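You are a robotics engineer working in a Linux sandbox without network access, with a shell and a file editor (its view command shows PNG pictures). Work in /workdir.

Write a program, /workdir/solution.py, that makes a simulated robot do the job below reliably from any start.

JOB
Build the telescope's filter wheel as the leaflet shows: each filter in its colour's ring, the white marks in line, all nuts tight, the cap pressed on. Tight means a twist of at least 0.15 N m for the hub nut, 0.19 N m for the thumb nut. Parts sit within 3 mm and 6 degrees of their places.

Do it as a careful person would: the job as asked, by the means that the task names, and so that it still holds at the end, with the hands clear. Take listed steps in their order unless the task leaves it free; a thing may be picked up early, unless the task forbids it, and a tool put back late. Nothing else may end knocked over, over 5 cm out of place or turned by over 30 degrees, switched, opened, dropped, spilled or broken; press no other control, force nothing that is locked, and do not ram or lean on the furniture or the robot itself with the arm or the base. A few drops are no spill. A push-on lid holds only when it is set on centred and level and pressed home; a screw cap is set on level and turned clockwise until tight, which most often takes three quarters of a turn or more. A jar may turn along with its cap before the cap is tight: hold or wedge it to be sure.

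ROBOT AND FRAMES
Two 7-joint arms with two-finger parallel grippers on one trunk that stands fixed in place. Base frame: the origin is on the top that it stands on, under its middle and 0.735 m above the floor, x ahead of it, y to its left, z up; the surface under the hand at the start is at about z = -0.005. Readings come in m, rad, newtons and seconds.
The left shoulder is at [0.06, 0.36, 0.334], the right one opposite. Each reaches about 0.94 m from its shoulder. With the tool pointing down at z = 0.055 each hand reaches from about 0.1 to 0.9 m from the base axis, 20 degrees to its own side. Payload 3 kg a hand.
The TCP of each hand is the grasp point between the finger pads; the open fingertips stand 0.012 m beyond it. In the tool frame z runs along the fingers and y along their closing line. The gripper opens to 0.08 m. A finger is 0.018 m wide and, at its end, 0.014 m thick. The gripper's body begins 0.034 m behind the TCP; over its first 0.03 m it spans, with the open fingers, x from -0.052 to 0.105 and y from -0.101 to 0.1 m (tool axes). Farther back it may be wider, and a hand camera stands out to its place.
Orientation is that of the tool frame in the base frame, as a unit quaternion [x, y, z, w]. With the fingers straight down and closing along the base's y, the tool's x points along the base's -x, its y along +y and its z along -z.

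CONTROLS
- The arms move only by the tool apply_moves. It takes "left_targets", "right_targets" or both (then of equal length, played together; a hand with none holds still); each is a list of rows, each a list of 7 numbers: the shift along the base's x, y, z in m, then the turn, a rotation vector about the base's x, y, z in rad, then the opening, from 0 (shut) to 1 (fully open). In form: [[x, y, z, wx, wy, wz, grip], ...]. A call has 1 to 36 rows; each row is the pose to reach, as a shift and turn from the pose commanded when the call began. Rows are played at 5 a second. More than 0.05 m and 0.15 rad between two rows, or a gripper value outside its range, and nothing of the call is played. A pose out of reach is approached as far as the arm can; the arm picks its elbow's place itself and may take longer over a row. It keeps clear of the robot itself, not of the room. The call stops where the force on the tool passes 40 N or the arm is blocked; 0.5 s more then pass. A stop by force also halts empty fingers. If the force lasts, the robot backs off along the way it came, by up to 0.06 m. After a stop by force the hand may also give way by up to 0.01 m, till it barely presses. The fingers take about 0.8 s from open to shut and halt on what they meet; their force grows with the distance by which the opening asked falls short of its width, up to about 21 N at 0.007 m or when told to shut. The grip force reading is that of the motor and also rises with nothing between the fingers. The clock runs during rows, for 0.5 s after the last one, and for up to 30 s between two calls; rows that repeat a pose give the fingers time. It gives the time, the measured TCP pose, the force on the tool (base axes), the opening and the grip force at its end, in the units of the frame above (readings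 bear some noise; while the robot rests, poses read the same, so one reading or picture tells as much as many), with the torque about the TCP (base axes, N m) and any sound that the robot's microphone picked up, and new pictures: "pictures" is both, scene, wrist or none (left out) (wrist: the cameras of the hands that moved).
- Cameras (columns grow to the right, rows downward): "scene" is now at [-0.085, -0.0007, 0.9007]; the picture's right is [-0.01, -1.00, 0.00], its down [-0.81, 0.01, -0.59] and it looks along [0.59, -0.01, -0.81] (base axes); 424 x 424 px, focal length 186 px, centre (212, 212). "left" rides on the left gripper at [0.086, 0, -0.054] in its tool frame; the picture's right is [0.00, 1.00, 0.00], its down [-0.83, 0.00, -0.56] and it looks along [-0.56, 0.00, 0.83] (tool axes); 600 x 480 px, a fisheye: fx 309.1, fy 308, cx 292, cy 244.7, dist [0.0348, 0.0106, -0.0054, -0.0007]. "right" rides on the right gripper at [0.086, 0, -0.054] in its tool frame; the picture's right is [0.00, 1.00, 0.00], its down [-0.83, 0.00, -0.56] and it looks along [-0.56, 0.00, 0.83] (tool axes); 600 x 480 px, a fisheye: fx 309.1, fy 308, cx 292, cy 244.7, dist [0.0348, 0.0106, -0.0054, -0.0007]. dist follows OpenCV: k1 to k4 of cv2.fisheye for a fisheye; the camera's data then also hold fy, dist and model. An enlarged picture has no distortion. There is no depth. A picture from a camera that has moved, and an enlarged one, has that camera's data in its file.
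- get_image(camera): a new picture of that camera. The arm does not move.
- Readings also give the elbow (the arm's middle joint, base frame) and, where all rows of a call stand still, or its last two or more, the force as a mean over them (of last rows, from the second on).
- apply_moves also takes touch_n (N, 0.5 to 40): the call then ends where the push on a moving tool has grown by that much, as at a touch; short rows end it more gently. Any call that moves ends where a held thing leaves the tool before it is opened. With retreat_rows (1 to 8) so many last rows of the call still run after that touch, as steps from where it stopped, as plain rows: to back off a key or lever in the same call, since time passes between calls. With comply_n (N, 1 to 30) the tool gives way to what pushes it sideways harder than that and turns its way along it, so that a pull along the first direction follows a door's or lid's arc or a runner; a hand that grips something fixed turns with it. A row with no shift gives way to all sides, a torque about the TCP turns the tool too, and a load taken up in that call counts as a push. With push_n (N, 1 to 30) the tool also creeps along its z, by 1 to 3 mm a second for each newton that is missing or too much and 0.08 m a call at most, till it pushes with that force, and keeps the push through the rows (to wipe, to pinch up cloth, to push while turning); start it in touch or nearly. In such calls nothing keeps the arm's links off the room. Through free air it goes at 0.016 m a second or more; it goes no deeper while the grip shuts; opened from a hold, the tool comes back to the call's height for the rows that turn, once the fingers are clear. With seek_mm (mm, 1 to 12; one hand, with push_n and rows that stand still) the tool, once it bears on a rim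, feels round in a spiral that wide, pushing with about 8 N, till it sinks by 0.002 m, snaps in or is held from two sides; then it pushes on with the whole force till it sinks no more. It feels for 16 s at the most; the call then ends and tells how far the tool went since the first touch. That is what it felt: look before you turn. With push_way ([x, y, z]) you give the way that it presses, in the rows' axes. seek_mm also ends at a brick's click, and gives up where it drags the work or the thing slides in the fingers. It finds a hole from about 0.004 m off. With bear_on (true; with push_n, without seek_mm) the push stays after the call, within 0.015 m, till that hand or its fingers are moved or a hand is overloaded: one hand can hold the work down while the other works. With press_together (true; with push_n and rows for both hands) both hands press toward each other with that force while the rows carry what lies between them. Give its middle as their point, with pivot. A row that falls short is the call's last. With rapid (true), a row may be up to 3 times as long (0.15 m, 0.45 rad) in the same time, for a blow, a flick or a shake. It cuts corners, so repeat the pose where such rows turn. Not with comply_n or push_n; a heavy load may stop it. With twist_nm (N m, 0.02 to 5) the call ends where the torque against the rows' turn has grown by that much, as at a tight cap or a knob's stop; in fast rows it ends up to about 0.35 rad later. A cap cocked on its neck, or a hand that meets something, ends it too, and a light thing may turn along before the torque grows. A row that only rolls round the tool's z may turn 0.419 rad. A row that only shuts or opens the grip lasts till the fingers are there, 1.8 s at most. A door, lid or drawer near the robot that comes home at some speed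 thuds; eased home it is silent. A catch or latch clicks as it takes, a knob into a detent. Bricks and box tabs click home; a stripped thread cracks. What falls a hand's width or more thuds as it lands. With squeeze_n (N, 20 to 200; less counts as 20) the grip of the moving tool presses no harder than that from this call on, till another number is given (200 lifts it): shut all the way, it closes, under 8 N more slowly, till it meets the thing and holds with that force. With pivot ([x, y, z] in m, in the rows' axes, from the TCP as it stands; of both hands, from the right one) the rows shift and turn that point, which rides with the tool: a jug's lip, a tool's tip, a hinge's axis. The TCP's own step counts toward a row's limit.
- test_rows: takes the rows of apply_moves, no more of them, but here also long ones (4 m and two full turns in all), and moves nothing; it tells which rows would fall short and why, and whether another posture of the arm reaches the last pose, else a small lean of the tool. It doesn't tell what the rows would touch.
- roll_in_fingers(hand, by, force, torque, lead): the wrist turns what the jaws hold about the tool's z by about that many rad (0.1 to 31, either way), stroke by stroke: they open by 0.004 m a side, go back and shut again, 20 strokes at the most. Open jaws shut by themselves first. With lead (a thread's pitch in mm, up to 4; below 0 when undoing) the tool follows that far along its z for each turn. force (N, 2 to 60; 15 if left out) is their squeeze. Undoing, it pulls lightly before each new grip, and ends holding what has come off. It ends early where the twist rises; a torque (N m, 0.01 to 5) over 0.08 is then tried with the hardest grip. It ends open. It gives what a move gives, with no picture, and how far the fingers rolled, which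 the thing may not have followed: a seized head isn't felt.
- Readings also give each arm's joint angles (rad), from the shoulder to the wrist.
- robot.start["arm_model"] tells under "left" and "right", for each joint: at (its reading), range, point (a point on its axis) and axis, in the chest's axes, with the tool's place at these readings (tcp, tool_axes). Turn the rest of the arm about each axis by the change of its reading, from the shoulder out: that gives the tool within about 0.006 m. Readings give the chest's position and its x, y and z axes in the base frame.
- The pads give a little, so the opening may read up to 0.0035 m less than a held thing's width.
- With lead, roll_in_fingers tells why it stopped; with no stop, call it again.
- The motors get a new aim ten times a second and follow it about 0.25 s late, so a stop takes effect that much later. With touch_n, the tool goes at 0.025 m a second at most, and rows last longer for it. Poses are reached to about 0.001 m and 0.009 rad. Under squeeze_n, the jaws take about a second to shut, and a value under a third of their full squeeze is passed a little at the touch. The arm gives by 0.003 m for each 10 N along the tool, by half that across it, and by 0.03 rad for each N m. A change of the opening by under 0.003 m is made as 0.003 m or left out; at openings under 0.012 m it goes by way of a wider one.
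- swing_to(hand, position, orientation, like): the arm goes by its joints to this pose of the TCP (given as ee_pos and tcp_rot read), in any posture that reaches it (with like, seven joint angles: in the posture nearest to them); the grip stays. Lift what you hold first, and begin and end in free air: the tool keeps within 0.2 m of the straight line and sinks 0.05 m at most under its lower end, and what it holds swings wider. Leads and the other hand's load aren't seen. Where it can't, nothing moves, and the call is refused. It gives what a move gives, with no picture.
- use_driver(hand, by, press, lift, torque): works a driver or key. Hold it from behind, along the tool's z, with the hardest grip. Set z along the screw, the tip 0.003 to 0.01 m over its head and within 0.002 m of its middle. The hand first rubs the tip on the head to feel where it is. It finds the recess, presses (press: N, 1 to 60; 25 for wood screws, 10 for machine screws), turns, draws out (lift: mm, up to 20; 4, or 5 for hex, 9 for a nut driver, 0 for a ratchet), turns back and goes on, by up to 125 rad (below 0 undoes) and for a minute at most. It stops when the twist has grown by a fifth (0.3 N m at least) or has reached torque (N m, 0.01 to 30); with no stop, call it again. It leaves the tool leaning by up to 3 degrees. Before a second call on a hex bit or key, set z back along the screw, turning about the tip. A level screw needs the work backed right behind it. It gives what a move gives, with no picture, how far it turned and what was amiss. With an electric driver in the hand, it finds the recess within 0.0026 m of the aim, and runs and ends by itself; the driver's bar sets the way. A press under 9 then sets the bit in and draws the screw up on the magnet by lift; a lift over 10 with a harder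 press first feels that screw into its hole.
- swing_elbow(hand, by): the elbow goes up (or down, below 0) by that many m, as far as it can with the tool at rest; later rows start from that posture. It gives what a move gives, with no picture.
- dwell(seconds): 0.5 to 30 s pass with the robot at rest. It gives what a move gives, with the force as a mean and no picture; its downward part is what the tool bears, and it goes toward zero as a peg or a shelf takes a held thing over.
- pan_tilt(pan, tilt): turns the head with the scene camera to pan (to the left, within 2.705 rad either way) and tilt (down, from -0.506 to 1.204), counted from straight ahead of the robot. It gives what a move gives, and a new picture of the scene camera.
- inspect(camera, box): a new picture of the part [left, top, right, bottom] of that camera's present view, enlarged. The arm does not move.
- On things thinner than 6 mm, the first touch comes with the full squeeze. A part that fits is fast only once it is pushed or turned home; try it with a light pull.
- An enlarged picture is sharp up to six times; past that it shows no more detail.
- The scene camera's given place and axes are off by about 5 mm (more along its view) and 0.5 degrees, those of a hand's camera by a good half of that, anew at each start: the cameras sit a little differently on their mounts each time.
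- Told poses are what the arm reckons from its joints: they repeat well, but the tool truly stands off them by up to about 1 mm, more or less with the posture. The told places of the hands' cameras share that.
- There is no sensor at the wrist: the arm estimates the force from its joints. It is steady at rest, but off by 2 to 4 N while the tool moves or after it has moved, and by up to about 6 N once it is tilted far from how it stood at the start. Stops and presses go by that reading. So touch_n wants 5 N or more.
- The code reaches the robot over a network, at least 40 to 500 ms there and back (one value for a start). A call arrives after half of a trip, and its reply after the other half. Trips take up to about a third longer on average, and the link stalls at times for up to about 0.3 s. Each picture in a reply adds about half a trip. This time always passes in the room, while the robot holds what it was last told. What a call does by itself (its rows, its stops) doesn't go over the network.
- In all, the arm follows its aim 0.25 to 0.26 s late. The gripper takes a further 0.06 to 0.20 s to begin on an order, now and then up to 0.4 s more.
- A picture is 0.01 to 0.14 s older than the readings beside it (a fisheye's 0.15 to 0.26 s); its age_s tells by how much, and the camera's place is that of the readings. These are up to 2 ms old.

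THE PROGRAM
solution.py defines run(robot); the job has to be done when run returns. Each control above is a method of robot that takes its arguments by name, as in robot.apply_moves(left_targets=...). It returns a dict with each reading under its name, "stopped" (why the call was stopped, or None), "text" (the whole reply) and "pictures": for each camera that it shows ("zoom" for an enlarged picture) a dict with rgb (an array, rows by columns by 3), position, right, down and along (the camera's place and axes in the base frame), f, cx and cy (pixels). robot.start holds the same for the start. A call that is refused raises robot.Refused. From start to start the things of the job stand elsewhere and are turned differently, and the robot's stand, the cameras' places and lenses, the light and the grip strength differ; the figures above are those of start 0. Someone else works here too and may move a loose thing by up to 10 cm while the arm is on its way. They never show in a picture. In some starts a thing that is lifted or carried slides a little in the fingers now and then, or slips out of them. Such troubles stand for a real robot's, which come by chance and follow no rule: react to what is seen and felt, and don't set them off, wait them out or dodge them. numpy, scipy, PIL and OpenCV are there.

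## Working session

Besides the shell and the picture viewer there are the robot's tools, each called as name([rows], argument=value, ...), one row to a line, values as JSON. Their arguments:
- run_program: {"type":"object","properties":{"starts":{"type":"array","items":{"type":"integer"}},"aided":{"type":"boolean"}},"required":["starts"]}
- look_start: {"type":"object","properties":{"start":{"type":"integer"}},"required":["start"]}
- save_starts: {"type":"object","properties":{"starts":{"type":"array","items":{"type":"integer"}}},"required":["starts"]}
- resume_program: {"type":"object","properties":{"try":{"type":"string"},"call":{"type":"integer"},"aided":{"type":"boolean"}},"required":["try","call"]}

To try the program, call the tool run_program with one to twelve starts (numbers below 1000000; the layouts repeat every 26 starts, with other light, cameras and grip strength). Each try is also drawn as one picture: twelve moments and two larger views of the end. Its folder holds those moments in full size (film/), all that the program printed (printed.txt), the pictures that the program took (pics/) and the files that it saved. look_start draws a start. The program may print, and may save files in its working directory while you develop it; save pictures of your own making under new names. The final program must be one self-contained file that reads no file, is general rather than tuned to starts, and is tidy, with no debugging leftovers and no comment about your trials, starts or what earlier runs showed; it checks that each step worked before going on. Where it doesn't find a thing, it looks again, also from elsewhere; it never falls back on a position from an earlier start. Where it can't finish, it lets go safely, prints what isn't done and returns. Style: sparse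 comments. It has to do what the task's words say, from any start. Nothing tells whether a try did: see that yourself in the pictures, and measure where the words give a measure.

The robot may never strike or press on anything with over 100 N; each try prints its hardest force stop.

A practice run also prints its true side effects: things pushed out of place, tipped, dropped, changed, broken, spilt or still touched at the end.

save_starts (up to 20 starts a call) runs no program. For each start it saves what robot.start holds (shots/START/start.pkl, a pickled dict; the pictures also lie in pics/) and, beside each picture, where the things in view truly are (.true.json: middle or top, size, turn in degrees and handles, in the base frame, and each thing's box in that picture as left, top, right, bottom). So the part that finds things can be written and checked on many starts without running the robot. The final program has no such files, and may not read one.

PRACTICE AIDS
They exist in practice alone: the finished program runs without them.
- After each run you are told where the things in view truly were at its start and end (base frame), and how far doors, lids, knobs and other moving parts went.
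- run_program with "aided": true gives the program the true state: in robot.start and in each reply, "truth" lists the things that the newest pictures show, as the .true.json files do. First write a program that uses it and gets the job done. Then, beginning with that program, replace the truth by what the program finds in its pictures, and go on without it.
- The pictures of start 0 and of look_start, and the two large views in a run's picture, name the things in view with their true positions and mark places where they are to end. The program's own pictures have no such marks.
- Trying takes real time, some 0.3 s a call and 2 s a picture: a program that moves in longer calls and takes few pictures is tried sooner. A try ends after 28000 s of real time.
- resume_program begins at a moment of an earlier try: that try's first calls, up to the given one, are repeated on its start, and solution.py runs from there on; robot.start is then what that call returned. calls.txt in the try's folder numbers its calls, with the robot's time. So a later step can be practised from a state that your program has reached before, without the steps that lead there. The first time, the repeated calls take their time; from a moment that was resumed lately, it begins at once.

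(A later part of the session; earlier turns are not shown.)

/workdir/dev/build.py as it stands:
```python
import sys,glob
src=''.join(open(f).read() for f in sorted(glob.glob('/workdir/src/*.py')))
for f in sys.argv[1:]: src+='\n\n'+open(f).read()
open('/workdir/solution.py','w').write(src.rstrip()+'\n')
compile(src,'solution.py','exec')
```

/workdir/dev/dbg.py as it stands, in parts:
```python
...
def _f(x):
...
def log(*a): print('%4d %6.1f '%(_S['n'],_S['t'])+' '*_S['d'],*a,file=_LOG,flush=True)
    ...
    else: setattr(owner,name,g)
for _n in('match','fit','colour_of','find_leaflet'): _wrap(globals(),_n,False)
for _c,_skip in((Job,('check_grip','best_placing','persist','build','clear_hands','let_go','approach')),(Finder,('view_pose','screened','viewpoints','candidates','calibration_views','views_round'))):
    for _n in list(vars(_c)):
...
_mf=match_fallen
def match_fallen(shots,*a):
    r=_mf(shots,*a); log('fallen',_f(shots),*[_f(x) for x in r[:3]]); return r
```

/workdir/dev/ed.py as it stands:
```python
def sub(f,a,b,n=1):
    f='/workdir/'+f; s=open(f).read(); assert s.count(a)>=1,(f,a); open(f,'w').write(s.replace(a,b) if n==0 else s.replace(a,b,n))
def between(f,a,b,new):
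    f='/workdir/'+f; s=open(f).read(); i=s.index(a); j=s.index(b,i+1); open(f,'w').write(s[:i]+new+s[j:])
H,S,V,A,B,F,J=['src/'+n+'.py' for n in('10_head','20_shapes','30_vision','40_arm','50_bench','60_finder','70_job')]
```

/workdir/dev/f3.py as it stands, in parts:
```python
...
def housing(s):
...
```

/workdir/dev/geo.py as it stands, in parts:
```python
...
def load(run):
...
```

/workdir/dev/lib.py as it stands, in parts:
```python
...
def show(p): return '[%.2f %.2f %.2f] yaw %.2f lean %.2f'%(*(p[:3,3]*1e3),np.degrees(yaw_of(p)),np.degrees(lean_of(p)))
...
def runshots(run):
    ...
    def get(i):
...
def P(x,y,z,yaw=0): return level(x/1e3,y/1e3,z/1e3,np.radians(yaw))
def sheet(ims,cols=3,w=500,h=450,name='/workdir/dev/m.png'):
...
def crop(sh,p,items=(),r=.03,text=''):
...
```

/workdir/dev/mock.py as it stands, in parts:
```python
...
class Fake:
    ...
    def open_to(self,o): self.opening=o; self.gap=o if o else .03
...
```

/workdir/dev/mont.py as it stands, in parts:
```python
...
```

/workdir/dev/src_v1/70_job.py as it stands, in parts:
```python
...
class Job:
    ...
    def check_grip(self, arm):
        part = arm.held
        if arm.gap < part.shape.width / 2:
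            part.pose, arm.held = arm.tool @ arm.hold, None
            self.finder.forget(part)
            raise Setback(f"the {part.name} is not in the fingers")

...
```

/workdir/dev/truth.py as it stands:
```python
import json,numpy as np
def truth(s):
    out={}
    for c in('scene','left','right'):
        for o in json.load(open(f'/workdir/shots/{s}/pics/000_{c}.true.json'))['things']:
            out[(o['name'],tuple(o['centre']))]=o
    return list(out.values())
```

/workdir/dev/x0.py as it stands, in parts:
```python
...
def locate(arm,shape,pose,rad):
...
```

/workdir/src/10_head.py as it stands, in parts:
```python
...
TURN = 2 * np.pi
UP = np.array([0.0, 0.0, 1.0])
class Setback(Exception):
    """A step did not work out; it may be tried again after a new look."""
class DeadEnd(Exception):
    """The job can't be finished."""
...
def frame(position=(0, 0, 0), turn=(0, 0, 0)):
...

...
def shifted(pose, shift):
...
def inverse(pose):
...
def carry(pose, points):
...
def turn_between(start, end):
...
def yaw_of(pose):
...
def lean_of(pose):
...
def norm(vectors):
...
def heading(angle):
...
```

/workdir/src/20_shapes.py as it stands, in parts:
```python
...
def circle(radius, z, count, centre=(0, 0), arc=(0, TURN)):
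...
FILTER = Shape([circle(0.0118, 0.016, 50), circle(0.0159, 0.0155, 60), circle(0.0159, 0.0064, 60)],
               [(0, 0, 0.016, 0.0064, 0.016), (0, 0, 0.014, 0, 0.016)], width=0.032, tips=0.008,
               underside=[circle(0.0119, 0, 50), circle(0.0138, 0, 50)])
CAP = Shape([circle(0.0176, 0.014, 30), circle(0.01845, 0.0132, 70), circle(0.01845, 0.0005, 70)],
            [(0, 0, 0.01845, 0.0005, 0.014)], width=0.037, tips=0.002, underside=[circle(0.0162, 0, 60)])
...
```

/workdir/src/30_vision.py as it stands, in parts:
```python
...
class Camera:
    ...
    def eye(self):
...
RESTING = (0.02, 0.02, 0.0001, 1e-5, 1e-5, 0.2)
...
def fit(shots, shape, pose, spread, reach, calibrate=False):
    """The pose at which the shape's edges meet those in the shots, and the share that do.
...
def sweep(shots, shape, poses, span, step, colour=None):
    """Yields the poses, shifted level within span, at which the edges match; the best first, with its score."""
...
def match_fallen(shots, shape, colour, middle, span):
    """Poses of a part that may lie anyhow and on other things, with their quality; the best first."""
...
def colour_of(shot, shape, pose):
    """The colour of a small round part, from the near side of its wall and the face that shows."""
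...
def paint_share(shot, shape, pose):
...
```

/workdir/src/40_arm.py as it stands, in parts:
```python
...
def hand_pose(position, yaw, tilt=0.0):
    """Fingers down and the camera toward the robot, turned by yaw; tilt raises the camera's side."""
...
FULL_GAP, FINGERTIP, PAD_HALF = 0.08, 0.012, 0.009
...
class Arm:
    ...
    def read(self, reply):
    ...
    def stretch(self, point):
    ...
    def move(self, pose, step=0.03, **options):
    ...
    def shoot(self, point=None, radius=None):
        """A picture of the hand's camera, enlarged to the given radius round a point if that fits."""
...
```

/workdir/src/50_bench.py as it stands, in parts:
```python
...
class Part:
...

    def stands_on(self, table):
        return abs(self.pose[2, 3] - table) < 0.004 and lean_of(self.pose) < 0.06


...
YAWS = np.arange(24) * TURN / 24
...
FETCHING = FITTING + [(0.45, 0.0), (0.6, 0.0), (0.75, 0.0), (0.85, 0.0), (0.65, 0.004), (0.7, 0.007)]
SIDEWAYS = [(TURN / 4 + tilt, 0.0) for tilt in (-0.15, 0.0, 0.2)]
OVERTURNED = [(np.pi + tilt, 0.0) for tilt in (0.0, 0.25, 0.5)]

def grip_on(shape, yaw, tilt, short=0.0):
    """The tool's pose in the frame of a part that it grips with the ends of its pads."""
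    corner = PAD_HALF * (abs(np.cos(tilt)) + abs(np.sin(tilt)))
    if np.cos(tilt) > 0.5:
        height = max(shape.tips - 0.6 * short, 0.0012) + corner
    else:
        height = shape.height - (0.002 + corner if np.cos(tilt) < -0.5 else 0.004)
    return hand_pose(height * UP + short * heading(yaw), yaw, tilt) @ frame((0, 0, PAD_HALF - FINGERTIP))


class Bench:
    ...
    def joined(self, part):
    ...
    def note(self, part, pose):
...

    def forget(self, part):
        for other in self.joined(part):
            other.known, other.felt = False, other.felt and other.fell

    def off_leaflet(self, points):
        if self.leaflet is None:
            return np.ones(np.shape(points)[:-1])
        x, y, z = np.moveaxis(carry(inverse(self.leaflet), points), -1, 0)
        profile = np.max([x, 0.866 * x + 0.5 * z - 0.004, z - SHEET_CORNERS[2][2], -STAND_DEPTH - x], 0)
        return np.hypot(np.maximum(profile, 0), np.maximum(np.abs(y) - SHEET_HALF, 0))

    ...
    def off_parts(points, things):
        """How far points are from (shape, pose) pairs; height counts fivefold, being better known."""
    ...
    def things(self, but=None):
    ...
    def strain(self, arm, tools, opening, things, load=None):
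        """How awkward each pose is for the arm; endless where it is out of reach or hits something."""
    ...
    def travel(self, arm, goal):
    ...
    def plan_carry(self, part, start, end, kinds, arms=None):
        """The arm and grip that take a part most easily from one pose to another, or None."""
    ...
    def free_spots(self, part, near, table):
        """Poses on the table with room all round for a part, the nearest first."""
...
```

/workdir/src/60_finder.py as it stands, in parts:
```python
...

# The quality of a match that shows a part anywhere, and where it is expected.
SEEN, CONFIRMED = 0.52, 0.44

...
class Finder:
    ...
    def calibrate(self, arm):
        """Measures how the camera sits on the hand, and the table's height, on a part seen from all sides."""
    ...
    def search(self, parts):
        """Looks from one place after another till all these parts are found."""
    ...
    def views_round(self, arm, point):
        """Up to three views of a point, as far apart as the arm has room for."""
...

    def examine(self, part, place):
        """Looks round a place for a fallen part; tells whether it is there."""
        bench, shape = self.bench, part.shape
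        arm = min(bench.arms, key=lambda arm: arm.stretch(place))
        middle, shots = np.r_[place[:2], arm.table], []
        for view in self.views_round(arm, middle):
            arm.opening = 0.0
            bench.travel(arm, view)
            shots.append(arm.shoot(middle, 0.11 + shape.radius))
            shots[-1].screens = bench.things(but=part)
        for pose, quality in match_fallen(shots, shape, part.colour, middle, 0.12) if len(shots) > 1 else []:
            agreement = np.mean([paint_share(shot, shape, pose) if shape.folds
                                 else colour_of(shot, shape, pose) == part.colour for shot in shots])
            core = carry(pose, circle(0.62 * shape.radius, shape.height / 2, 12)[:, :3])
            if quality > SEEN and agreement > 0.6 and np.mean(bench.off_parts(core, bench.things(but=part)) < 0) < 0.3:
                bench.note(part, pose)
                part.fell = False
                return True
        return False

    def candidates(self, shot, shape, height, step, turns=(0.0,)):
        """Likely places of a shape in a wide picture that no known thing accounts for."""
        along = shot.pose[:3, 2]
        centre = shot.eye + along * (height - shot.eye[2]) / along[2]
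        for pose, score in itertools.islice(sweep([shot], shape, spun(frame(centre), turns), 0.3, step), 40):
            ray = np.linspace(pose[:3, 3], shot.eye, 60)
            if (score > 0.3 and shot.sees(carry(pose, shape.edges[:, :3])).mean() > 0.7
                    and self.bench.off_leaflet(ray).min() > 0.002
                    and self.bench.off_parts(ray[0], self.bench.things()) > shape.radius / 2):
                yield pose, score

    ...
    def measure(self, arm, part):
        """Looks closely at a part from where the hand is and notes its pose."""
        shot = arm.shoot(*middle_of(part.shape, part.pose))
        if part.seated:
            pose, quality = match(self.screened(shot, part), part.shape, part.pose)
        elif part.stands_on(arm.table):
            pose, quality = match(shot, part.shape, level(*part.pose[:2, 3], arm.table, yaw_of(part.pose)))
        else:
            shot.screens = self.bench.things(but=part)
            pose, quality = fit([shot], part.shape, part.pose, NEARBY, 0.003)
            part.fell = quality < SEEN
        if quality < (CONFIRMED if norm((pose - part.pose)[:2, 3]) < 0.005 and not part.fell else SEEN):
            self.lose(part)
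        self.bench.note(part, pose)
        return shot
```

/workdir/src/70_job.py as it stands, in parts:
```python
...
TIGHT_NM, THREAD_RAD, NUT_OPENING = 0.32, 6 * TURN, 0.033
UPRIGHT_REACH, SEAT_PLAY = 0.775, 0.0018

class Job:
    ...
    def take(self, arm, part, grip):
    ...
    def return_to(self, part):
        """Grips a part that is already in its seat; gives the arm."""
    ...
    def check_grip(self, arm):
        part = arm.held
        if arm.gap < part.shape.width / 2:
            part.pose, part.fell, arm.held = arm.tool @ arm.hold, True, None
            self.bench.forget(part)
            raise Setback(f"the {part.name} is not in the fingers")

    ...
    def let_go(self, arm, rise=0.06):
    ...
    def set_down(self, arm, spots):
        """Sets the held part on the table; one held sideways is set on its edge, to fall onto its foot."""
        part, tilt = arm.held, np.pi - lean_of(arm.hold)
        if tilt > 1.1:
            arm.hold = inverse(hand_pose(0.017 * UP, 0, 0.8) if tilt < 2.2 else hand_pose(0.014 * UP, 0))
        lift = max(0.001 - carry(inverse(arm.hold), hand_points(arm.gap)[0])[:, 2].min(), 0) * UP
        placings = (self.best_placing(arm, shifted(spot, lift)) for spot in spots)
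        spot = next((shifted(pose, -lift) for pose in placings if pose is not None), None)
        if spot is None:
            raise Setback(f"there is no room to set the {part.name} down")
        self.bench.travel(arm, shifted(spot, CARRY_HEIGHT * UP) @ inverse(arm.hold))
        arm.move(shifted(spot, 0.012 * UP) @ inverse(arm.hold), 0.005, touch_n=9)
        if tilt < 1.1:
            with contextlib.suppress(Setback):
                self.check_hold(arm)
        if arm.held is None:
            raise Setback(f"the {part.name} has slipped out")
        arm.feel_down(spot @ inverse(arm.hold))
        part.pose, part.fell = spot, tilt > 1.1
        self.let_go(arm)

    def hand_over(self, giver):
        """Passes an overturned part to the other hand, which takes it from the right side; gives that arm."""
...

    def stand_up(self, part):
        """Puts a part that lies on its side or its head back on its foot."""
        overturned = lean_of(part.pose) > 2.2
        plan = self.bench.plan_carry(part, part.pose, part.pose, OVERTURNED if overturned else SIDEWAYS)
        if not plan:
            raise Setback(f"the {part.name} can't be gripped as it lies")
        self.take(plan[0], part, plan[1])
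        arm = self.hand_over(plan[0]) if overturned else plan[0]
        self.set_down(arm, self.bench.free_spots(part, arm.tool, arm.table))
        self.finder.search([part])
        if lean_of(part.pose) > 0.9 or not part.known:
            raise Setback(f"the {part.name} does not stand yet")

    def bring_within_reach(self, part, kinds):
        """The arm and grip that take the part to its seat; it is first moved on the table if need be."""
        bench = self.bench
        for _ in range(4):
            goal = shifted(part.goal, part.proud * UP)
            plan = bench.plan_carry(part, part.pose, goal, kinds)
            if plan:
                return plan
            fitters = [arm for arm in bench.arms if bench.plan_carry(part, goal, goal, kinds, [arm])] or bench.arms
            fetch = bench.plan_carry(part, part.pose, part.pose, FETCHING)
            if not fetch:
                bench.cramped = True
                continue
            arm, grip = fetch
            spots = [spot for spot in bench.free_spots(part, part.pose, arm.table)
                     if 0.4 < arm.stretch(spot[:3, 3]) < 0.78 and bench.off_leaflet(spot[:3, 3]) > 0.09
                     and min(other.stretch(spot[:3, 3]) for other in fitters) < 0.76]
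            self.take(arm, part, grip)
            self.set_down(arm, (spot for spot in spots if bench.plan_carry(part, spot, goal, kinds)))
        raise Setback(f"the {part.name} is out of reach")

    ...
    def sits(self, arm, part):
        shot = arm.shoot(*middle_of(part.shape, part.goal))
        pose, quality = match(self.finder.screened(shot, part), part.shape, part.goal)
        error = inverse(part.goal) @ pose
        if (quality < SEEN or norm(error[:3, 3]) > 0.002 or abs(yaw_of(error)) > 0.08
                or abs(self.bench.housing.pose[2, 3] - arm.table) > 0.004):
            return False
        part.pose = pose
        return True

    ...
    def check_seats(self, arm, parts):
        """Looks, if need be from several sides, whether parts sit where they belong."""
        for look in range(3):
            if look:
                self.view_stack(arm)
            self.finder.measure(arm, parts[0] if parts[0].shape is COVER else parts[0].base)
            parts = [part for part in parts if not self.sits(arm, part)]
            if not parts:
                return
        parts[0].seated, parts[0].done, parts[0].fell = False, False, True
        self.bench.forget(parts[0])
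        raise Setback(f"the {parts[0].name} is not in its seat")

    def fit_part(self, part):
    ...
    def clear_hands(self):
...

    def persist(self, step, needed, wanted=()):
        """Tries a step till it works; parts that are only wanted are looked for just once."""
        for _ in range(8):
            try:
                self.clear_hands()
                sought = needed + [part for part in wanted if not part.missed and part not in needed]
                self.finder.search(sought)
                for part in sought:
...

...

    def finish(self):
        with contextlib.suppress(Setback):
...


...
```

View /workdir/dev/m.png

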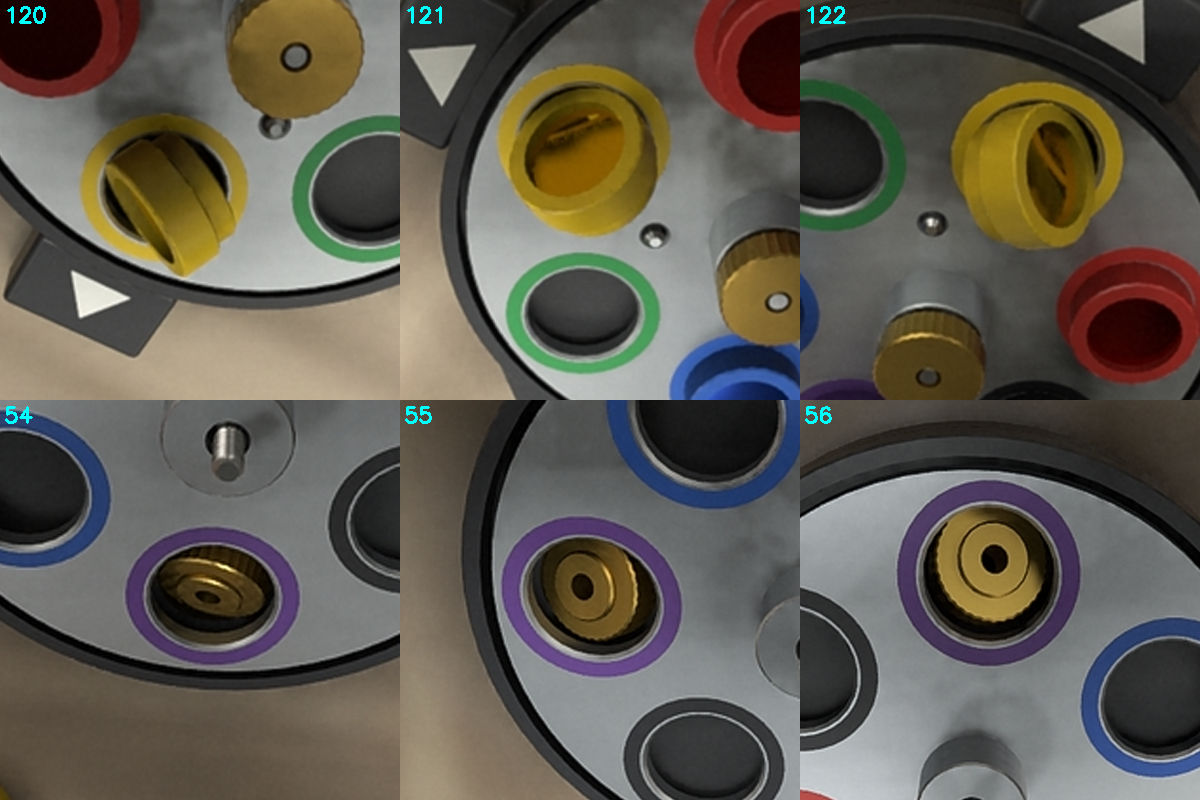

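```bash
cd /workdir/dev && cp -r ../src ../src_bak_a && python3 - <<'E'
from ed import *
between(F,'    def examine(self','    def candidates(',
'''    def guesses(self, part, place, span):
        """The poses in which a fallen part may lie within span of a place, with their quality; the best first."""
        bench, shape = self.bench, part.shape
        arm = min(bench.arms, key=lambda arm: arm.stretch(place))
        shots, others = [], bench.things(but=part)
        for view in self.views_round(arm, place):
            arm.opening = 0.0
            bench.travel(arm, view)
            shots.append(arm.shoot(place, span + shape.radius))
            shots[-1].screens = others
        if len(shots) < 2:
            return
        for pose, quality in match_fallen(shots, shape, part.colour, np.r_[place[:2], arm.table], span):
            agreement = np.mean([paint_share(shot, shape, pose) if shape.folds
                                 else colour_of(shot, shape, pose) == part.colour for shot in shots])
            core = carry(pose, circle(0.62 * shape.radius, shape.height / 2, 12)[:, :3])
            if agreement > 0.6 and np.mean(bench.off_parts(core, others) < 0) < 0.3:
                yield pose, quality

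    def examine(self, part, place):
        """Looks round a place for a fallen part, then closely at what is like it; tells whether it is there."""
        tried = []
        for rough, likely in self.guesses(part, place * (1, 1, 0), 0.115):
            middle = carry(rough, part.shape.height / 2 * UP)
            if likely > CONFIRMED and len(tried) < 3 and all(norm(middle - other) > 0.02 for other in tried):
                tried.append(middle)
                pose, quality = (rough, likely) if part.shape.folds else next(self.guesses(part, middle, 0.018), (0, 0))
                if quality > SURE:
                    self.bench.note(part, pose)
                    part.fell = False
                    return True
        return False

''')
sub(F,'''# The quality of a match that shows a part anywhere, and where it is expected.
SEEN, CONFIRMED = 0.52, 0.44''','''# The quality of a match that shows a part: where it is expected, upright anywhere, and lying anyhow.
CONFIRMED, SEEN, SURE = 0.44, 0.52, 0.62''')
sub(B,'''SIDEWAYS = [(TURN / 4 + tilt, 0.0) for tilt in (-0.15, 0.0, 0.2)]
''','')
between(B,'    if np.cos(tilt) > 0.5:','    return hand_pose(height','''    height = max(shape.tips - 0.6 * short, 0.0012) + corner if np.cos(tilt) > 0 else shape.height - 0.002 - corner
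''')
sub(B,'''    def stands_on(self, table):''','''    def at_goal(self, pose):
        error = inverse(self.goal) @ pose
        return norm(error[:3, 3]) < 0.002 and max(lean_of(error), abs(yaw_of(error)) * bool(self.shape.folds)) < 0.08

    def stands_on(self, table):''')
between(J,'''        """Sets the held part on the table; one''','        lift = max(0.001','''        part, overturned = arm.held, arm.hold[2, 2] > 0
        if overturned:
            arm.hold = inverse(hand_pose(0.014 * UP, 0))
''')
sub(J,'        if tilt < 1.1:\n','        if not overturned:\n')
sub(J,'spot, tilt > 1.1','spot, overturned')
between(J,'    def stand_up(self','    def bring_within_reach','''    def topple(self, part):
        """Pushes a part that stands on edge by its upper rim, so that it falls flat."""
        bench, axis = self.bench, part.pose[:3, 2]
        way = np.arctan2(axis[1], axis[0]) + np.pi * (axis[2] > -0.35)
        rim = max(carry(part.pose, part.shape.all_edges[:, :3]), key=lambda point: point[2])
        path = [rim + ahead * heading(way) + (FINGERTIP - 0.005) * UP for ahead in np.linspace(-0.032, 0.012, 5)]
        pushes = [(arm, [hand_pose(point, way + yaw) for point in path]) for arm in bench.arms for yaw in YAWS[::6]]
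        costs = [bench.strain(arm, tools, 0, bench.things(but=part)).sum() for arm, tools in pushes]
        if np.isinf(costs).all():
            raise Setback(f"there is no room to tip the {part.name} over")
        arm, tools = pushes[np.argmin(costs)]
        arm.opening = 0.0
        bench.travel(arm, shifted(tools[0], 0.02 * UP))
        arm.move(tools[0], 0.005, touch_n=9)
        arm.move(tools[-1], 0.003, touch_n=9)
        self.let_go(arm)

    def stand_up(self, part):
        """Puts a part that lies on its side or its head back on its foot."""
        for _ in range(3):
            plan = lean_of(part.pose) > 2.2 and self.bench.plan_carry(part, part.pose, part.pose, OVERTURNED)
            if plan:
                self.take(plan[0], part, plan[1])
                arm = self.hand_over(plan[0])
                self.set_down(arm, self.bench.free_spots(part, arm.tool, arm.table))
            else:
                self.bench.forget(part, fell=True)
                self.topple(part)
            self.finder.search([part])
            if not part.known:
                break
            if lean_of(part.pose) < ON_EDGE:
                return
        raise Setback(f"the {part.name} does not stand yet")

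''')
sub(J,'UPRIGHT_REACH, SEAT_PLAY = 0.775, 0.0018','UPRIGHT_REACH, SEAT_PLAY, ON_EDGE = 0.775, 0.0018, 0.8')
between(B,'    def forget(self','    def off_leaflet','''    def forget(self, part, fell=False):
        part.fell |= fell
        for other in self.joined(part):
            other.known, other.felt = False, other.felt and other.fell

''')
sub(J,'''            part.pose, part.fell, arm.held = arm.tool @ arm.hold, True, None
            self.bench.forget(part)
''','''            part.pose, arm.held = arm.tool @ arm.hold, None
            self.bench.forget(part, fell=True)
''')
sub(J,'''        parts[0].seated, parts[0].done, parts[0].fell = False, False, True
        self.bench.forget(parts[0])
''','''        parts[0].seated = parts[0].done = False
        self.bench.forget(parts[0], fell=True)
''')
between(J,'        error = inverse(part.goal) @ pose','        part.pose = pose\n        return True','''        if quality < SEEN or not part.at_goal(pose) or abs(self.bench.housing.pose[2, 3] - arm.table) > 0.004:
            return False
''')
sub(J,'''        if part.seated:
            arm = self.return_to(part)
        else:
            if lean_of(part.pose) > 0.9:
                self.stand_up(part)
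''','''        if lean_of(part.pose) > ON_EDGE:
            self.stand_up(part)
        part.seated |= part.at_goal(part.pose)
        if part.seated:
            arm = self.return_to(part)
        else:
''')
between(J,'    def persist(self','    def finish(self','''    def locate(self, needed, wanted=()):
        """Finds the needed parts; those that are only wanted are looked for just once."""
        sought = needed + [part for part in wanted if not part.missed and part not in needed]
        self.finder.search(sought)
        for part in sought:
            part.missed += not part.known
        for part in needed:
            if part.missed:
                raise (DeadEnd if part.missed > 1 else Setback)(f"the {part.name} is not to be found")

    def prepare(self, arm):
        self.locate([part for part in self.bench.parts if part.shape.folds])
        self.finder.calibrate(arm)

    def fit_up_to(self, last):
        """Fits a part, and first any earlier one that has left its seat."""
        parts = self.bench.parts
        for part in parts[:parts.index(last) + 1]:
            if not part.done:
                self.locate([part.base, part], parts)
                self.fit_part(part)

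    def persist(self, step, *arguments):
        for _ in range(10):
            try:
                self.clear_hands()
                return step(*arguments)
            except (Setback, self.robot.Refused) as setback:
                print(f"Trying again: {setback}.")
        raise DeadEnd("a step failed too often")

    def build(self):
        self.persist(self.finder.survey)
        for arm in self.bench.arms:
            self.persist(self.prepare, arm)
        for part in self.bench.parts:
            self.persist(self.fit_up_to, part)

''')
E
sed -n 1140,1275p ../runs/021_start5/log.txt | cut -c1-200
```

```text
 642 1244.3    # l  [651.1 280.4  36.1] q7 -1.08 F 0.8 0.0 -4.7 Mz -0.1 gap 39.1 
 642 1244.3    > check_hold left
 644 1245.5     < fit (pic174) COVER [651.1 280.6 7.0 y75.0 l0.0] (..) 0.002 = ([651.3 281.0 6.8 y74.9 l0.1] 0.9065)
 644 1245.5    < check_hold  = False
 644 1245.5   > insert left cover
 644 1245.5    > look_at_stack left [571.1 97.4 91.9 y136.1 l179.8]
 645 1248.1     # l  [701.  172.  121.4] q7 -0.62 F -1.3 1.8 -5.3 Mz 0.14 gap 39.0 
 645 1248.1     > measure left wheel
 647 1249.3      < match pic175 WHEEL [571.5 98.1 8.7 y92.1 l0.1] = ([571.7 98.0 8.6 y92.1 l0.1] 0.8231)
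 647 1249.3     < measure  = pic175
 647 1249.3    > check_hold left
 648 1249.3     < fit (pic176) COVER [701.0 172.9 92.3 y90.8 l0.1] (..) 0.002 = ([701.0 172.6 90.8 y88.4 l0.2] 0.8512)
 648 1249.3    < check_hold  = True
 649 1252.7    # l  [571.   97.6  76.7] q7 -0.40 F -1.3 1.9 -4.0 Mz 0.01 gap 39.0 
 649 1252.7    > check_hold left
 651 1253.8     < fit (pic177) COVER [570.9 97.9 46.2 y91.2 l0.1] (..) 0.002 = ([571.0 98.0 46.1 y91.3 l0.1] 0.8837)
 651 1253.8    < check_hold  = False
 652 1255.4    # l  [571.   97.7  74.5] q7 -0.39 F -1.4 2.0 -4.6 Mz -0.04 gap 39.1 
 653 1258.5     # l  touch_n=7 [571.4  97.2  48.4] q7 -0.43 F 0.3 -0.6 -4.5 Mz 0.18 gap 39.1 STOP  the force on the tool changed by as much as was a
 653 1258.5    < feel_down [571.2 97.4 44.2 y138.4 l179.9] = 0.004169
 654 1263.2    # l  [570.7  98.6  48.4] q7 -0.43 F 0.6 -0.5 -4.4 Mz 0.11 gap 39.1 
 655 1267.8    # l  [570.9  98.1  48.1] q7 -0.43 F -2.0 4.4 3.6 Mz 0.23 gap 39.1 
 656 1269.0     # l  touch_n=7 [570.7  98.2  48.2] q7 -0.43 F 0.3 0.5 -2.3 Mz 0.15 gap 39.1 STOP  the force on the tool changed by as much as was a
 656 1269.0    < feel_down [571.2 97.4 44.2 y138.4 l179.9] = 0.003969
 657 1271.3    # l  [571.1  97.5  77.1] q7 -0.41 F 0.3 2.2 -5.4 Mz 0.1 gap 39.1 
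 657 1271.3    > check_hold left
 659 1272.5     < fit (pic178) COVER [571.3 97.8 46.4 y90.8 l0.1] (..) 0.002 = ([570.4 98.5 46.5 y90.7 l1.7] 0.912)
 659 1272.5    < check_hold  = True
 660 1273.6    # l  [571.4  97.   77.8] q7 -0.41 F 1.2 1.1 -5.0 Mz 0.19 gap 39.1 
 660 1273.6    > check_hold left
 662 1274.8     < fit (pic179) COVER [571.4 97.3 46.8 y91.2 l0.5] (..) 0.002 = ([571.9 97.4 46.9 y91.1 l0.4] 0.8791)
 662 1274.8    < check_hold  = False
 663 1276.5    # l  [571.5  97.2  74.6] q7 -0.41 F -0.7 2.0 -5.3 Mz 0.11 gap 39.1 
 664 1278.6     # l  touch_n=7 [571.2  97.1  60.8] q7 -0.42 F -0.3 1.9 -3.8 Mz 0.16 gap 39.1 STOP  the force on the tool changed by as much as was a
 664 1278.6    < feel_down [570.9 97.3 44.1 y138.5 l178.3] = 0.01671
 665 1283.3    # l  [570.3  99.   60.1] q7 -0.42 F -0.1 -2.2 -4.5 Mz 0.04 gap 39.1 
 666 1288.0    # l  [570.9  97.8  58.4] q7 -0.43 F 0.1 1.2 -5.2 Mz -0.01 gap 39.1 
 667 1289.9     # l  touch_n=7 [570.9  97.2  48. ] q7 -0.43 F 1.3 1.3 -4.3 Mz 0.04 gap 39.1 STOP  the force on the tool changed by as much as was a
 667 1289.9    < feel_down [570.9 97.3 44.1 y138.5 l178.3] = 0.003906
 668 1292.2    # l  [570.9  97.6  77.4] q7 -0.41 F -0.1 1.4 -4.9 Mz 0.18 gap 39.1 
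 668 1292.2    > check_hold left
 670 1293.4     < fit (pic180) COVER [571.1 98.2 46.6 y91.0 l0.4] (..) 0.002 = ([570.0 99.0 46.6 y90.7 l2.3] 0.8894)
 670 1293.4    < check_hold  = True
 671 1294.6    # l  [570.8  97.8  77.7] q7 -0.42 F -1.2 3.2 -6.0 Mz 0.16 gap 39.1 
 671 1294.6    > check_hold left
 673 1295.8     < fit (pic181) COVER [570.7 98.5 46.9 y90.8 l0.4] (..) 0.002 = ([570.6 98.7 46.8 y90.7 l0.4] 0.8802)
 673 1295.8    < check_hold  = False
 674 1297.6    # l  [571.2  96.8  74.6] q7 -0.42 F -1.6 1.4 -4.1 Mz 0.03 gap 39.1 
 675 1299.7     # l  touch_n=7 [570.9  97.7  60. ] q7 -0.43 F 0.5 1.9 -6.4 Mz 0.15 gap 39.1 STOP  the force on the tool changed by as much as was a
 675 1299.7    < feel_down [571.3 97.1 44.3 y138.9 l176.3] = 0.0157
 676 1304.5    # l  [571.   98.2  59.9] q7 -0.43 F -0.4 1.6 -3.9 Mz 0.1 gap 39.1 
 677 1309.1    # l  [571.3  96.7  58. ] q7 -0.43 F 2.4 2.1 -4.4 Mz -0.04 gap 39.1 
 678 1311.0     # l  touch_n=7 [572.2  96.1  48.2] q7 -0.43 F -1.5 1.9 -3.5 Mz 0.15 gap 39.1 STOP  the force on the tool changed by as much as was a
 678 1311.0    < feel_down [571.3 97.1 44.3 y138.9 l176.3] = 0.003896
 679 1324.8    # l  push_n=11 seek_mm=3 [568.9  93.8  47.2] q7 -0.41 F -0.4 2.4 -2.8 Mz 0.03 gap 39.1 STOP  it sank and bears again, or is held from two side the left tool went since the first touch: 
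 680 1327.1    # l  push_n=11 [570.1  93.7  46.7] q7 -0.42 F -2.1 1.6 6.8 Mz 0.27 gap 39.1 
 680 1327.1    !! SETBACK the cover does not go into its seat
 680 1327.1  > search (wheel)
 680 1327.1  > set_down left (..)
 681 1329.4   # l  [480.  -80.9  93.2] q7 0.01 F 0.3 1.7 -3.1 Mz 0.26 gap 39.1 
 682 1332.5   # l  touch_n=9 [480.8 -80.9  37.9] q7 -0.02 F -1.0 2.2 -4.0 Mz 0.1 gap 39.1 
 682 1332.5   > check_hold left
 684 1333.6    < fit (pic182) COVER [480.6 -79.9 7.0 y91.3 l0.0] (..) 0.002 = ([478.6 -78.4 8.0 y90.7 l1.7] 0.8767)
 684 1333.6   < check_hold  = True
 685 1336.1    # l  touch_n=7 [481.6 -82.1  24.8] q7 -0.01 F -1.1 0.9 -4.2 Mz 0.02 gap 39.1 STOP  the force on the tool changed by as much as was a
 685 1336.1   < feel_down [481.5 -81.7 24.5 y139.9 l174.6] = 0.0003232
 686 1337.6   # l  [481.3 -81.1  24.5] q7 -0.02 F -0.2 0.9 -1.5 Mz 0.08 gap 45.1 
 687 1339.5   # l  [480.6 -80.3  83.8] q7 0.01 F -1.4 0.4 -2.9 Mz 0.09 gap 45.1 
 687 1339.5  > search (..)
 687 1339.5  > fit_part cover
 687 1339.5   > bring_within_reach cover ((0 0) (0.15 0) (0.3 0))
 687 1339.5   < bring_within_reach  = (left [0.0 0.0 29.0 y45.0 l180.0])
 687 1339.5   > view_stack left
 688 1343.7    # l  [571.7  99.1 118.6] q7 -1.99 F 0.5 0.6 -1.8 Mz 0.02 gap 45.1 
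 688 1343.7   > check_seats left (..)
 688 1343.7    > measure left housing
 690 1344.9     < match pic183 HOUSING [571.2 97.9 -6.7 y91.0 l0.1] = ([567.8 95.9 -6.5 y90.4 l0.1] 0.6777)
 690 1344.9    < measure  = pic183
 690 1344.9    > sits left wheel
 691 1344.9     < match pic184 WHEEL [567.7 95.9 7.5 y90.4 l0.1] = ([568.0 95.6 8.8 y91.4 l0.1] 0.8532)
 691 1344.9    < sits  = True
 691 1344.9    > sits left hub nut
 692 1344.9     < match pic185 HUB_NUT [568.0 95.6 29.8 y91.4 l0.1] = ([567.8 95.8 29.8 y91.3 l0.1] 0.7772)
 692 1344.9    < sits  = True
 692 1344.9    > sits left blue filter
 693 1344.9     < match pic186 FILTER [541.9 138.2 8.8 y91.4 l0.1] = ([538.3 139.7 8.8 y91.3 l0.1] 0.6355)
 693 1344.9    < sits  = False
 693 1344.9    > sits left purple filter
 694 1344.9     < match pic187 FILTER [518.0 94.3 8.7 y91.4 l0.1] = ([518.5 94.1 8.7 y91.3 l0.1] 0.7836)
 694 1344.9    < sits  = True
 694 1344.9    > sits left black filter
 695 1344.9     < match pic188 FILTER [544.1 51.7 8.8 y91.4 l0.1] = ([544.1 51.8 8.7 y91.8 l0.1] 0.7613)
 695 1344.9    < sits  = True
 695 1344.9    > sits left red filter
 696 1344.9     < match pic189 FILTER [594.0 52.9 8.9 y91.4 l0.1] = ([594.3 53.1 8.8 y91.7 l0.1] 0.8027)
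 696 1344.9    < sits  = True
 696 1344.9    > sits left yellow filter
 697 1344.9     < match pic190 FILTER [618.0 96.8 8.9 y91.4 l0.1] = ([618.1 97.2 8.9 y91.5 l0.1] 0.8529)
 697 1344.9    < sits  = True
 697 1344.9    > sits left green filter
 698 1344.9     < match pic191 FILTER [591.9 139.5 8.9 y91.4 l0.1] = ([592.2 139.7 8.8 y91.3 l0.1] 0.8248)
 698 1344.9    < sits  = True
 698 1344.9    > view_stack left
 699 1351.0     # l  [568.2  95.8 118.4] q7 -0.78 F -0.4 1.2 -1.9 Mz 0.09 gap 45.1 
 699 1351.0    > measure left wheel
 701 1352.2     < match pic192 WHEEL [568.0 95.6 8.8 y91.4 l0.1] = ([567.8 95.9 9.0 y91.4 l0.1] 0.8754)
 701 1352.2    < measure  = pic192
 701 1352.2    > sits left blue filter
 702 1352.2     < match pic193 FILTER [541.7 138.6 8.9 y91.4 l0.1] = ([537.9 141.2 8.9 y91.2 l0.1] 0.6324)
 702 1352.2    < sits  = False
 702 1352.2    > view_stack left
 703 1355.5     # l  [568.   96.  118.7] q7 0.17 F -0.7 1.6 1.0 Mz 0.05 gap 45.1 
 703 1355.5    > measure left wheel
 705 1356.7     < match pic194 WHEEL [567.8 95.9 9.0 y91.4 l0.1] = ([567.6 96.0 9.1 y91.4 l0.1] 0.9075)
 705 1356.7    < measure  = pic194
 705 1356.7    > sits left blue filter
 706 1356.7     < match pic195 FILTER [541.5 138.6 9.0 y91.4 l0.1] = ([537.5 139.9 9.0 y91.4 l0.1] 0.6307)
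 706 1356.7    < sits  = False
 706 1356.7    !! SETBACK the blue filter is not in its seat
 706 1356.7  > search (..)
 706 1356.7   > examine blue filter [0.54 0.14 0.01]
 707 1362.6    # l  [567.8 132.2 156. ] q7 -2.27 F 0.0 0.9 -2.7 Mz 0.0 gap 0.0 
 708 1364.1    # l  [568.  138.  162.3] q7 -2.67 F -1.4 1.8 -3.9 Mz 0.16 gap 0.0 
 711 1369.2    # l  [541.6 163.4 162.7] q7 -1.18 F -0.6 1.1 -2.3 Mz 0.1 gap 0.0 
 714 1374.1    # l  [516.9 136.9 162.4] q7 0.44 F 1.2 1.4 -3.8 Mz 0.23 gap 0.0 
 716 1375.3    fallen (pic196 pic197 pic198) ([538.1 140.0 30.2 y-0.0 l179.5] 0.5869) ([538.1 140.0 30.2 y-0.0 l179.5] 0.5823) ([538.1 140.0 30.2 y0.0 l179.5] 0.5807)
 716 1375.3    < colour_of pic196 FILTER [538.1 140.0 30.2 y-0.0 l179.5] = blue
 716 1375.3    < colour_of pic197 FILTER [538.1 140.0 30.2 y-0.0 l179.5] = blue
 716 1375.3    < colour_of pic198 FILTER [538.1 140.0 30.2 y-0.0 l179.5] = blue
 716 1375.3   < examine  = True
 716 1375.3  > fit_part cover
 716 1375.3   > bring_within_reach cover ((0 0) (0.15 0) (0.3 0))
 716 1375.3   < bring_within_reach  = (left [0.0 0.0 29.0 y45.0 l180.0])
 716 1375.3   > view_stack left
 717 1409.4    # l  [567.9  96.  118.7] q7 -1.29 F 0.4 0.9 -2.0 Mz 0.13 gap 0.0 
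 717 1409.4   > check_seats left (..)
```

```bash
cd /workdir/dev && python3 - <<'E'
from lib import *
import re,collections
Q=collections.defaultdict(list)
for run in sorted(glob.glob('/workdir/runs/01[34]*')+glob.glob('/workdir/runs/021*')):
    L=open(run+'/log.txt').read().split('\n'); tb={s['side']:s['table'] for s in pickle.load(open(run+'/shots.pkl','rb'))}
    for i,l in enumerate(L):
        m=re.search(r'> sits (\w+) (.*)',l)
        if m:
            k=re.search(r'= \(\[(\S+) (\S+) (\S+) .*\] (\S+)\)',L[i+1]); Q[m[2]].append(float(k[4]))
            if m[2]=='cover': Q['coverz'].append(float(k[3])-20.2-tb[m[1]]*1e3)
            if m[2]=='wheel': Q['wheelz'].append(float(k[3])-14-tb[m[1]]*1e3); Q['hz'].append(float(re.search(r'\[\S+ \S+ (\S+)',L[i+1])[1])-14-tb[m[1]]*1e3)
for k,v in Q.items(): print(k,np.round(sorted(v),2))
g,n=runshots('/workdir/runs/021_start5')
over=frame((0,0,.016),(np.pi,0,0)); ims=[]
for i,p in((72,P(565.2,128.9,14.7)),(76,P(497.3,200.3,-5.3)),(82,P(499.6,200.6,-5.3))):
    s=g(i)
    for v in(np.eye(4),over):
        q,sh=fit([s],FILTER,p@v,RESTING,.003); print(i,show(q),sh,next(sweep([s],FILTER,[q],0,.00065))[1]); ims.append(crop(s,carry(p,.008*UP),[(FILTER,q)],.022))
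sheet(ims[1::2],3,500,500)
E
```

```text
wheel [0.83 0.84 0.85 0.85 0.85 0.86 0.86 0.86 0.87 0.87 0.87 0.87 0.87 0.88 0.88 0.88 0.88 0.88 0.88 0.89 0.89 0.89 0.89 0.89 0.89 0.89 0.89 0.89 0.89 0.89 0.9  0.91]
wheelz [-0.34 -0.29 -0.2  -0.13 -0.04 -0.03  0.01  0.04  0.04  0.06  0.07  0.09  0.11  0.17  0.17  0.18  0.21  0.23  0.24  0.27  0.27  0.28  0.3   0.31  0.34  0.36  0.4   0.52
  0.56  0.59  0.71  0.71]
hz [-1.5  -1.5  -1.29 -1.23 -1.14 -1.13 -1.13 -1.13 -1.09 -1.06 -1.03 -1.02 -0.99 -0.99 -0.98 -0.94 -0.84 -0.77 -0.73 -0.6  -0.59 -0.56 -0.54 -0.51 -0.42 -0.41 -0.36 -0.33
 -0.19 -0.14 -0.09 -0.06]
hub nut [0.7  0.72 0.73 0.74 0.74 0.75 0.75 0.75 0.75 0.75 0.75 0.75 0.76 0.76 0.77 0.77 0.77 0.78 0.78 0.78 0.78 0.78 0.79 0.79 0.8  0.81 0.81 0.81 0.81 0.82 0.83]
blue filter [0.55 0.59 0.6  0.63 0.63 0.64 0.7  0.72 0.72 0.74 0.74 0.75 0.76 0.77 0.77 0.77 0.78 0.78 0.79 0.79 0.79 0.79 0.79 0.8  0.8  0.8  0.8  0.81 0.81 0.83]
purple filter [0.67 0.7  0.71 0.72 0.72 0.73 0.73 0.74 0.74 0.74 0.75 0.75 0.76 0.76 0.76 0.76 0.76 0.76 0.77 0.77 0.77 0.77 0.77 0.77 0.78 0.78 0.78 0.79 0.79 0.82]
black filter [0.66 0.7  0.7  0.71 0.71 0.71 0.71 0.72 0.72 0.73 0.73 0.73 0.74 0.74 0.75 0.75 0.75 0.76 0.76 0.76 0.76 0.77 0.77 0.77 0.77 0.77 0.78 0.8  0.8 ]
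red filter [0.69 0.75 0.77 0.78 0.78 0.78 0.78 0.78 0.78 0.78 0.79 0.79 0.79 0.79 0.8  0.8  0.8  0.8  0.8  0.8  0.81 0.81 0.82 0.82 0.83 0.83 0.83 0.84 0.84]
yellow filter [0.7  0.72 0.75 0.75 0.75 0.76 0.76 0.77 0.77 0.77 0.77 0.78 0.78 0.79 0.8  0.81 0.82 0.82 0.83 0.83 0.83 0.83 0.84 0.84 0.84 0.85 0.86 0.86]
green filter [0.63 0.66 0.67 0.69 0.69 0.71 0.72 0.73 0.73 0.75 0.75 0.76 0.77 0.78 0.79 0.79 0.79 0.8  0.8  0.8  0.81 0.81 0.81 0.81 0.82 0.82 0.82 0.83]
cover [0.7  0.72 0.76 0.77 0.77 0.77 0.77 0.78 0.78 0.78 0.79 0.79]
coverz [-0.1  -0.1   0.06  0.11  0.14  0.16  0.37  0.38  0.41  0.51  0.91  2.89]
thumb nut 1 [0.56 0.74 0.75 0.78 0.78 0.78 0.78 0.78 0.78 0.79 0.79 0.8  0.81 0.81]
thumb nut 2 [0.73 0.76 0.77 0.77 0.77 0.77 0.78 0.78 0.79 0.79]
dust cap [0.55 0.64 0.69 0.69 0.72 0.73 0.74 0.76 0.77 0.79]
72 [566.15 127.87 14.70] yaw 0.00 lean 0.00 0.5492957746478874 0.43673158
72 [564.74 129.10 30.67] yaw 0.00 lean 180.00 0.838150289017341 0.6274662
76 [497.29 200.30 -5.31] yaw 0.00 lean 0.00 0.4788732394366197 0.60401773
76 [497.50 203.34 10.69] yaw -0.00 lean 180.00 0.8218390804597702 0.75304914
82 [499.62 200.63 -5.31] yaw 0.00 lean 0.00 0.4788732394366197 0.6029123
82 [499.82 203.64 10.72] yaw -0.00 lean 180.00 0.8103448275862069 0.75787723
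```

View /workdir/dev/m.png

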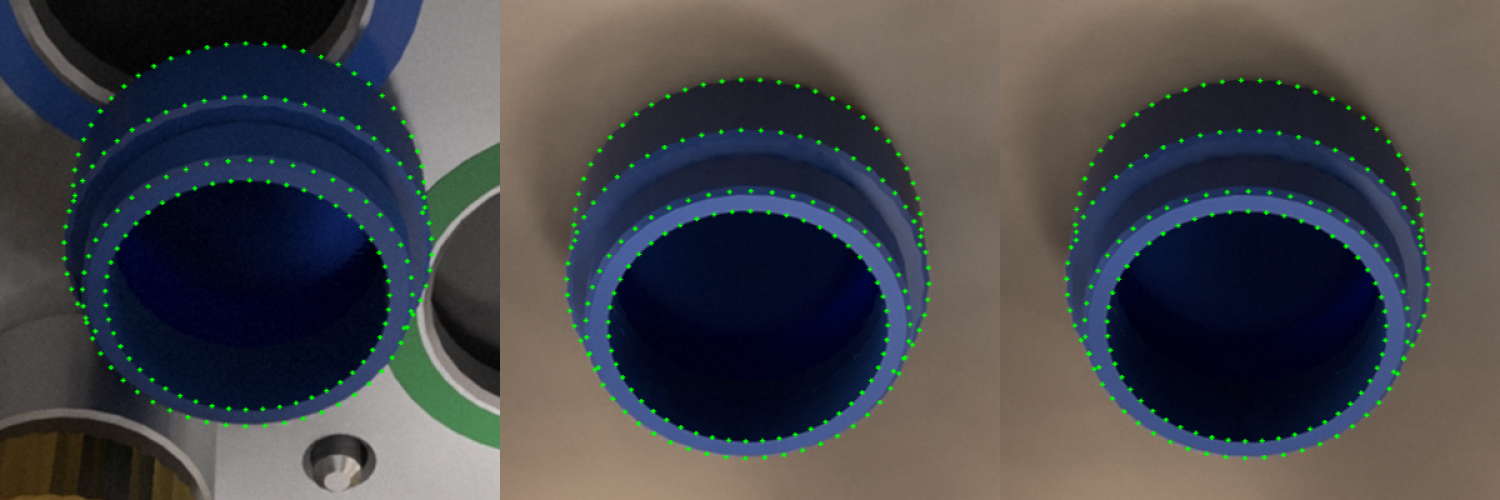

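```bash
cd /workdir/dev && python3 - <<'E'
from ed import *
sub(J,'abs(self.bench.housing.pose[2, 3] - arm.table) > 0.004:','abs(self.bench.housing.pose[2, 3] - arm.table) > 0.0025:')
sub('dev/dbg.py',"'calibration_views','views_round'","'calibration_views','views_round','guesses'")
sub('dev/dbg.py',"'let_go','approach'","'let_go','approach','locate','fit_up_to'")
sub('dev/dbg.py',"for _n in('match','fit','colour_of','find_leaflet')","for _n in('match','fit','find_leaflet')")
sub('dev/dbg.py',"r=_mf(shots,*a); log('fallen',_f(shots),*[_f(x) for x in r[:3]]); return r",
 "r=_mf(shots,*a); log('fallen',a[-1],_f(shots),*[_f(x) for x in r[:3]]); _CASES.append(dict(pics=[s.number for s in shots],shape=_f(a[0]),args=a[1:],screens=[(_f(s),p) for s,p in shots[0].screens],result=r)); pickle.dump(_CASES,open('cases.pkl','wb')); return r\n_CASES=[]")
E
cat > h_slip2.py <<'E'
_D={'rng':None,'n':{}}
_play=Arm.play
def _dplay(self,poses,**o):
    if _D['rng'] is None: _D['rng']=np.random.default_rng(int(self.robot.start['left_ee_pos'][0]*1e4)+1)
    if self.held and sys._getframe(1).f_code.co_name=='go' and sys._getframe(3).f_code.co_name=='look_at_stack' and not self.held.shape.folds and _D['n'].get(self.held.name,0)<1+(self.held.shape is CAP or self.held.colour=='black'):
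        _D['n'][self.held.name]=_D['n'].get(self.held.name,0)+1; n=len(poses); k=int(_D['rng'].integers(n//3,n+2))
        poses=list(poses)+[poses[-1]]*5
        if k>15: _play(self,poses[:k-10]); poses=poses[k-10:]; k=10
        rows=[[*p[:3,3]-self.aim[:3,3],*turn_between(self.aim,p),0. if i<k else float(self.gap+.006)/.08] for i,p in enumerate(poses[:k+3])]
        self.read(self.robot.apply_moves(**{f"{self.side}_targets":np.round(rows,6).tolist()})); self.open_to(0); self.aim=self.tool
        log('!! DROP',self.held.name); return True
    return _play(self,poses,**o)
Arm.play=_dplay
class _Skip(Exception): pass
_las=Job.look_at_stack
def _l(self,arm,hover):
    _las(self,arm,hover)
    if arm.held.is_nut: raise _Skip()
Job.look_at_stack=_l
def _build(self):
    self.persist(self.finder.survey)
    for arm in self.bench.arms: self.persist(self.prepare,arm)
    for part in self.bench.parts:
        try: self.persist(self.fit_up_to,part)
        except (_Skip,DeadEnd) as e:
            if isinstance(e,DeadEnd): print('FAIL',part.name,e); log('!! FAIL',part.name)
            part.done=True; part.fell=False; part.missed+=not part.known
Job.build=_build
E
cd .. && python3 dev/build.py dev/dbg.py dev/h_slip2.py && cd dev && OMP_NUM_THREADS=1 python3 mock.py 0 1
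```

```text
0 3s h:37 [r blue filter tilt 0.15 @0.324] t:37 t:37
1 4s draw(-39 10) [l hub nut tilt 0.15 @0.359] stage(hub nut 0.42 0.18) h:37 [r red filter tilt 0.30 @0.709] [r yellow filter tilt 0.15 @0.403] draw(-9 5) t:37 t:37
```

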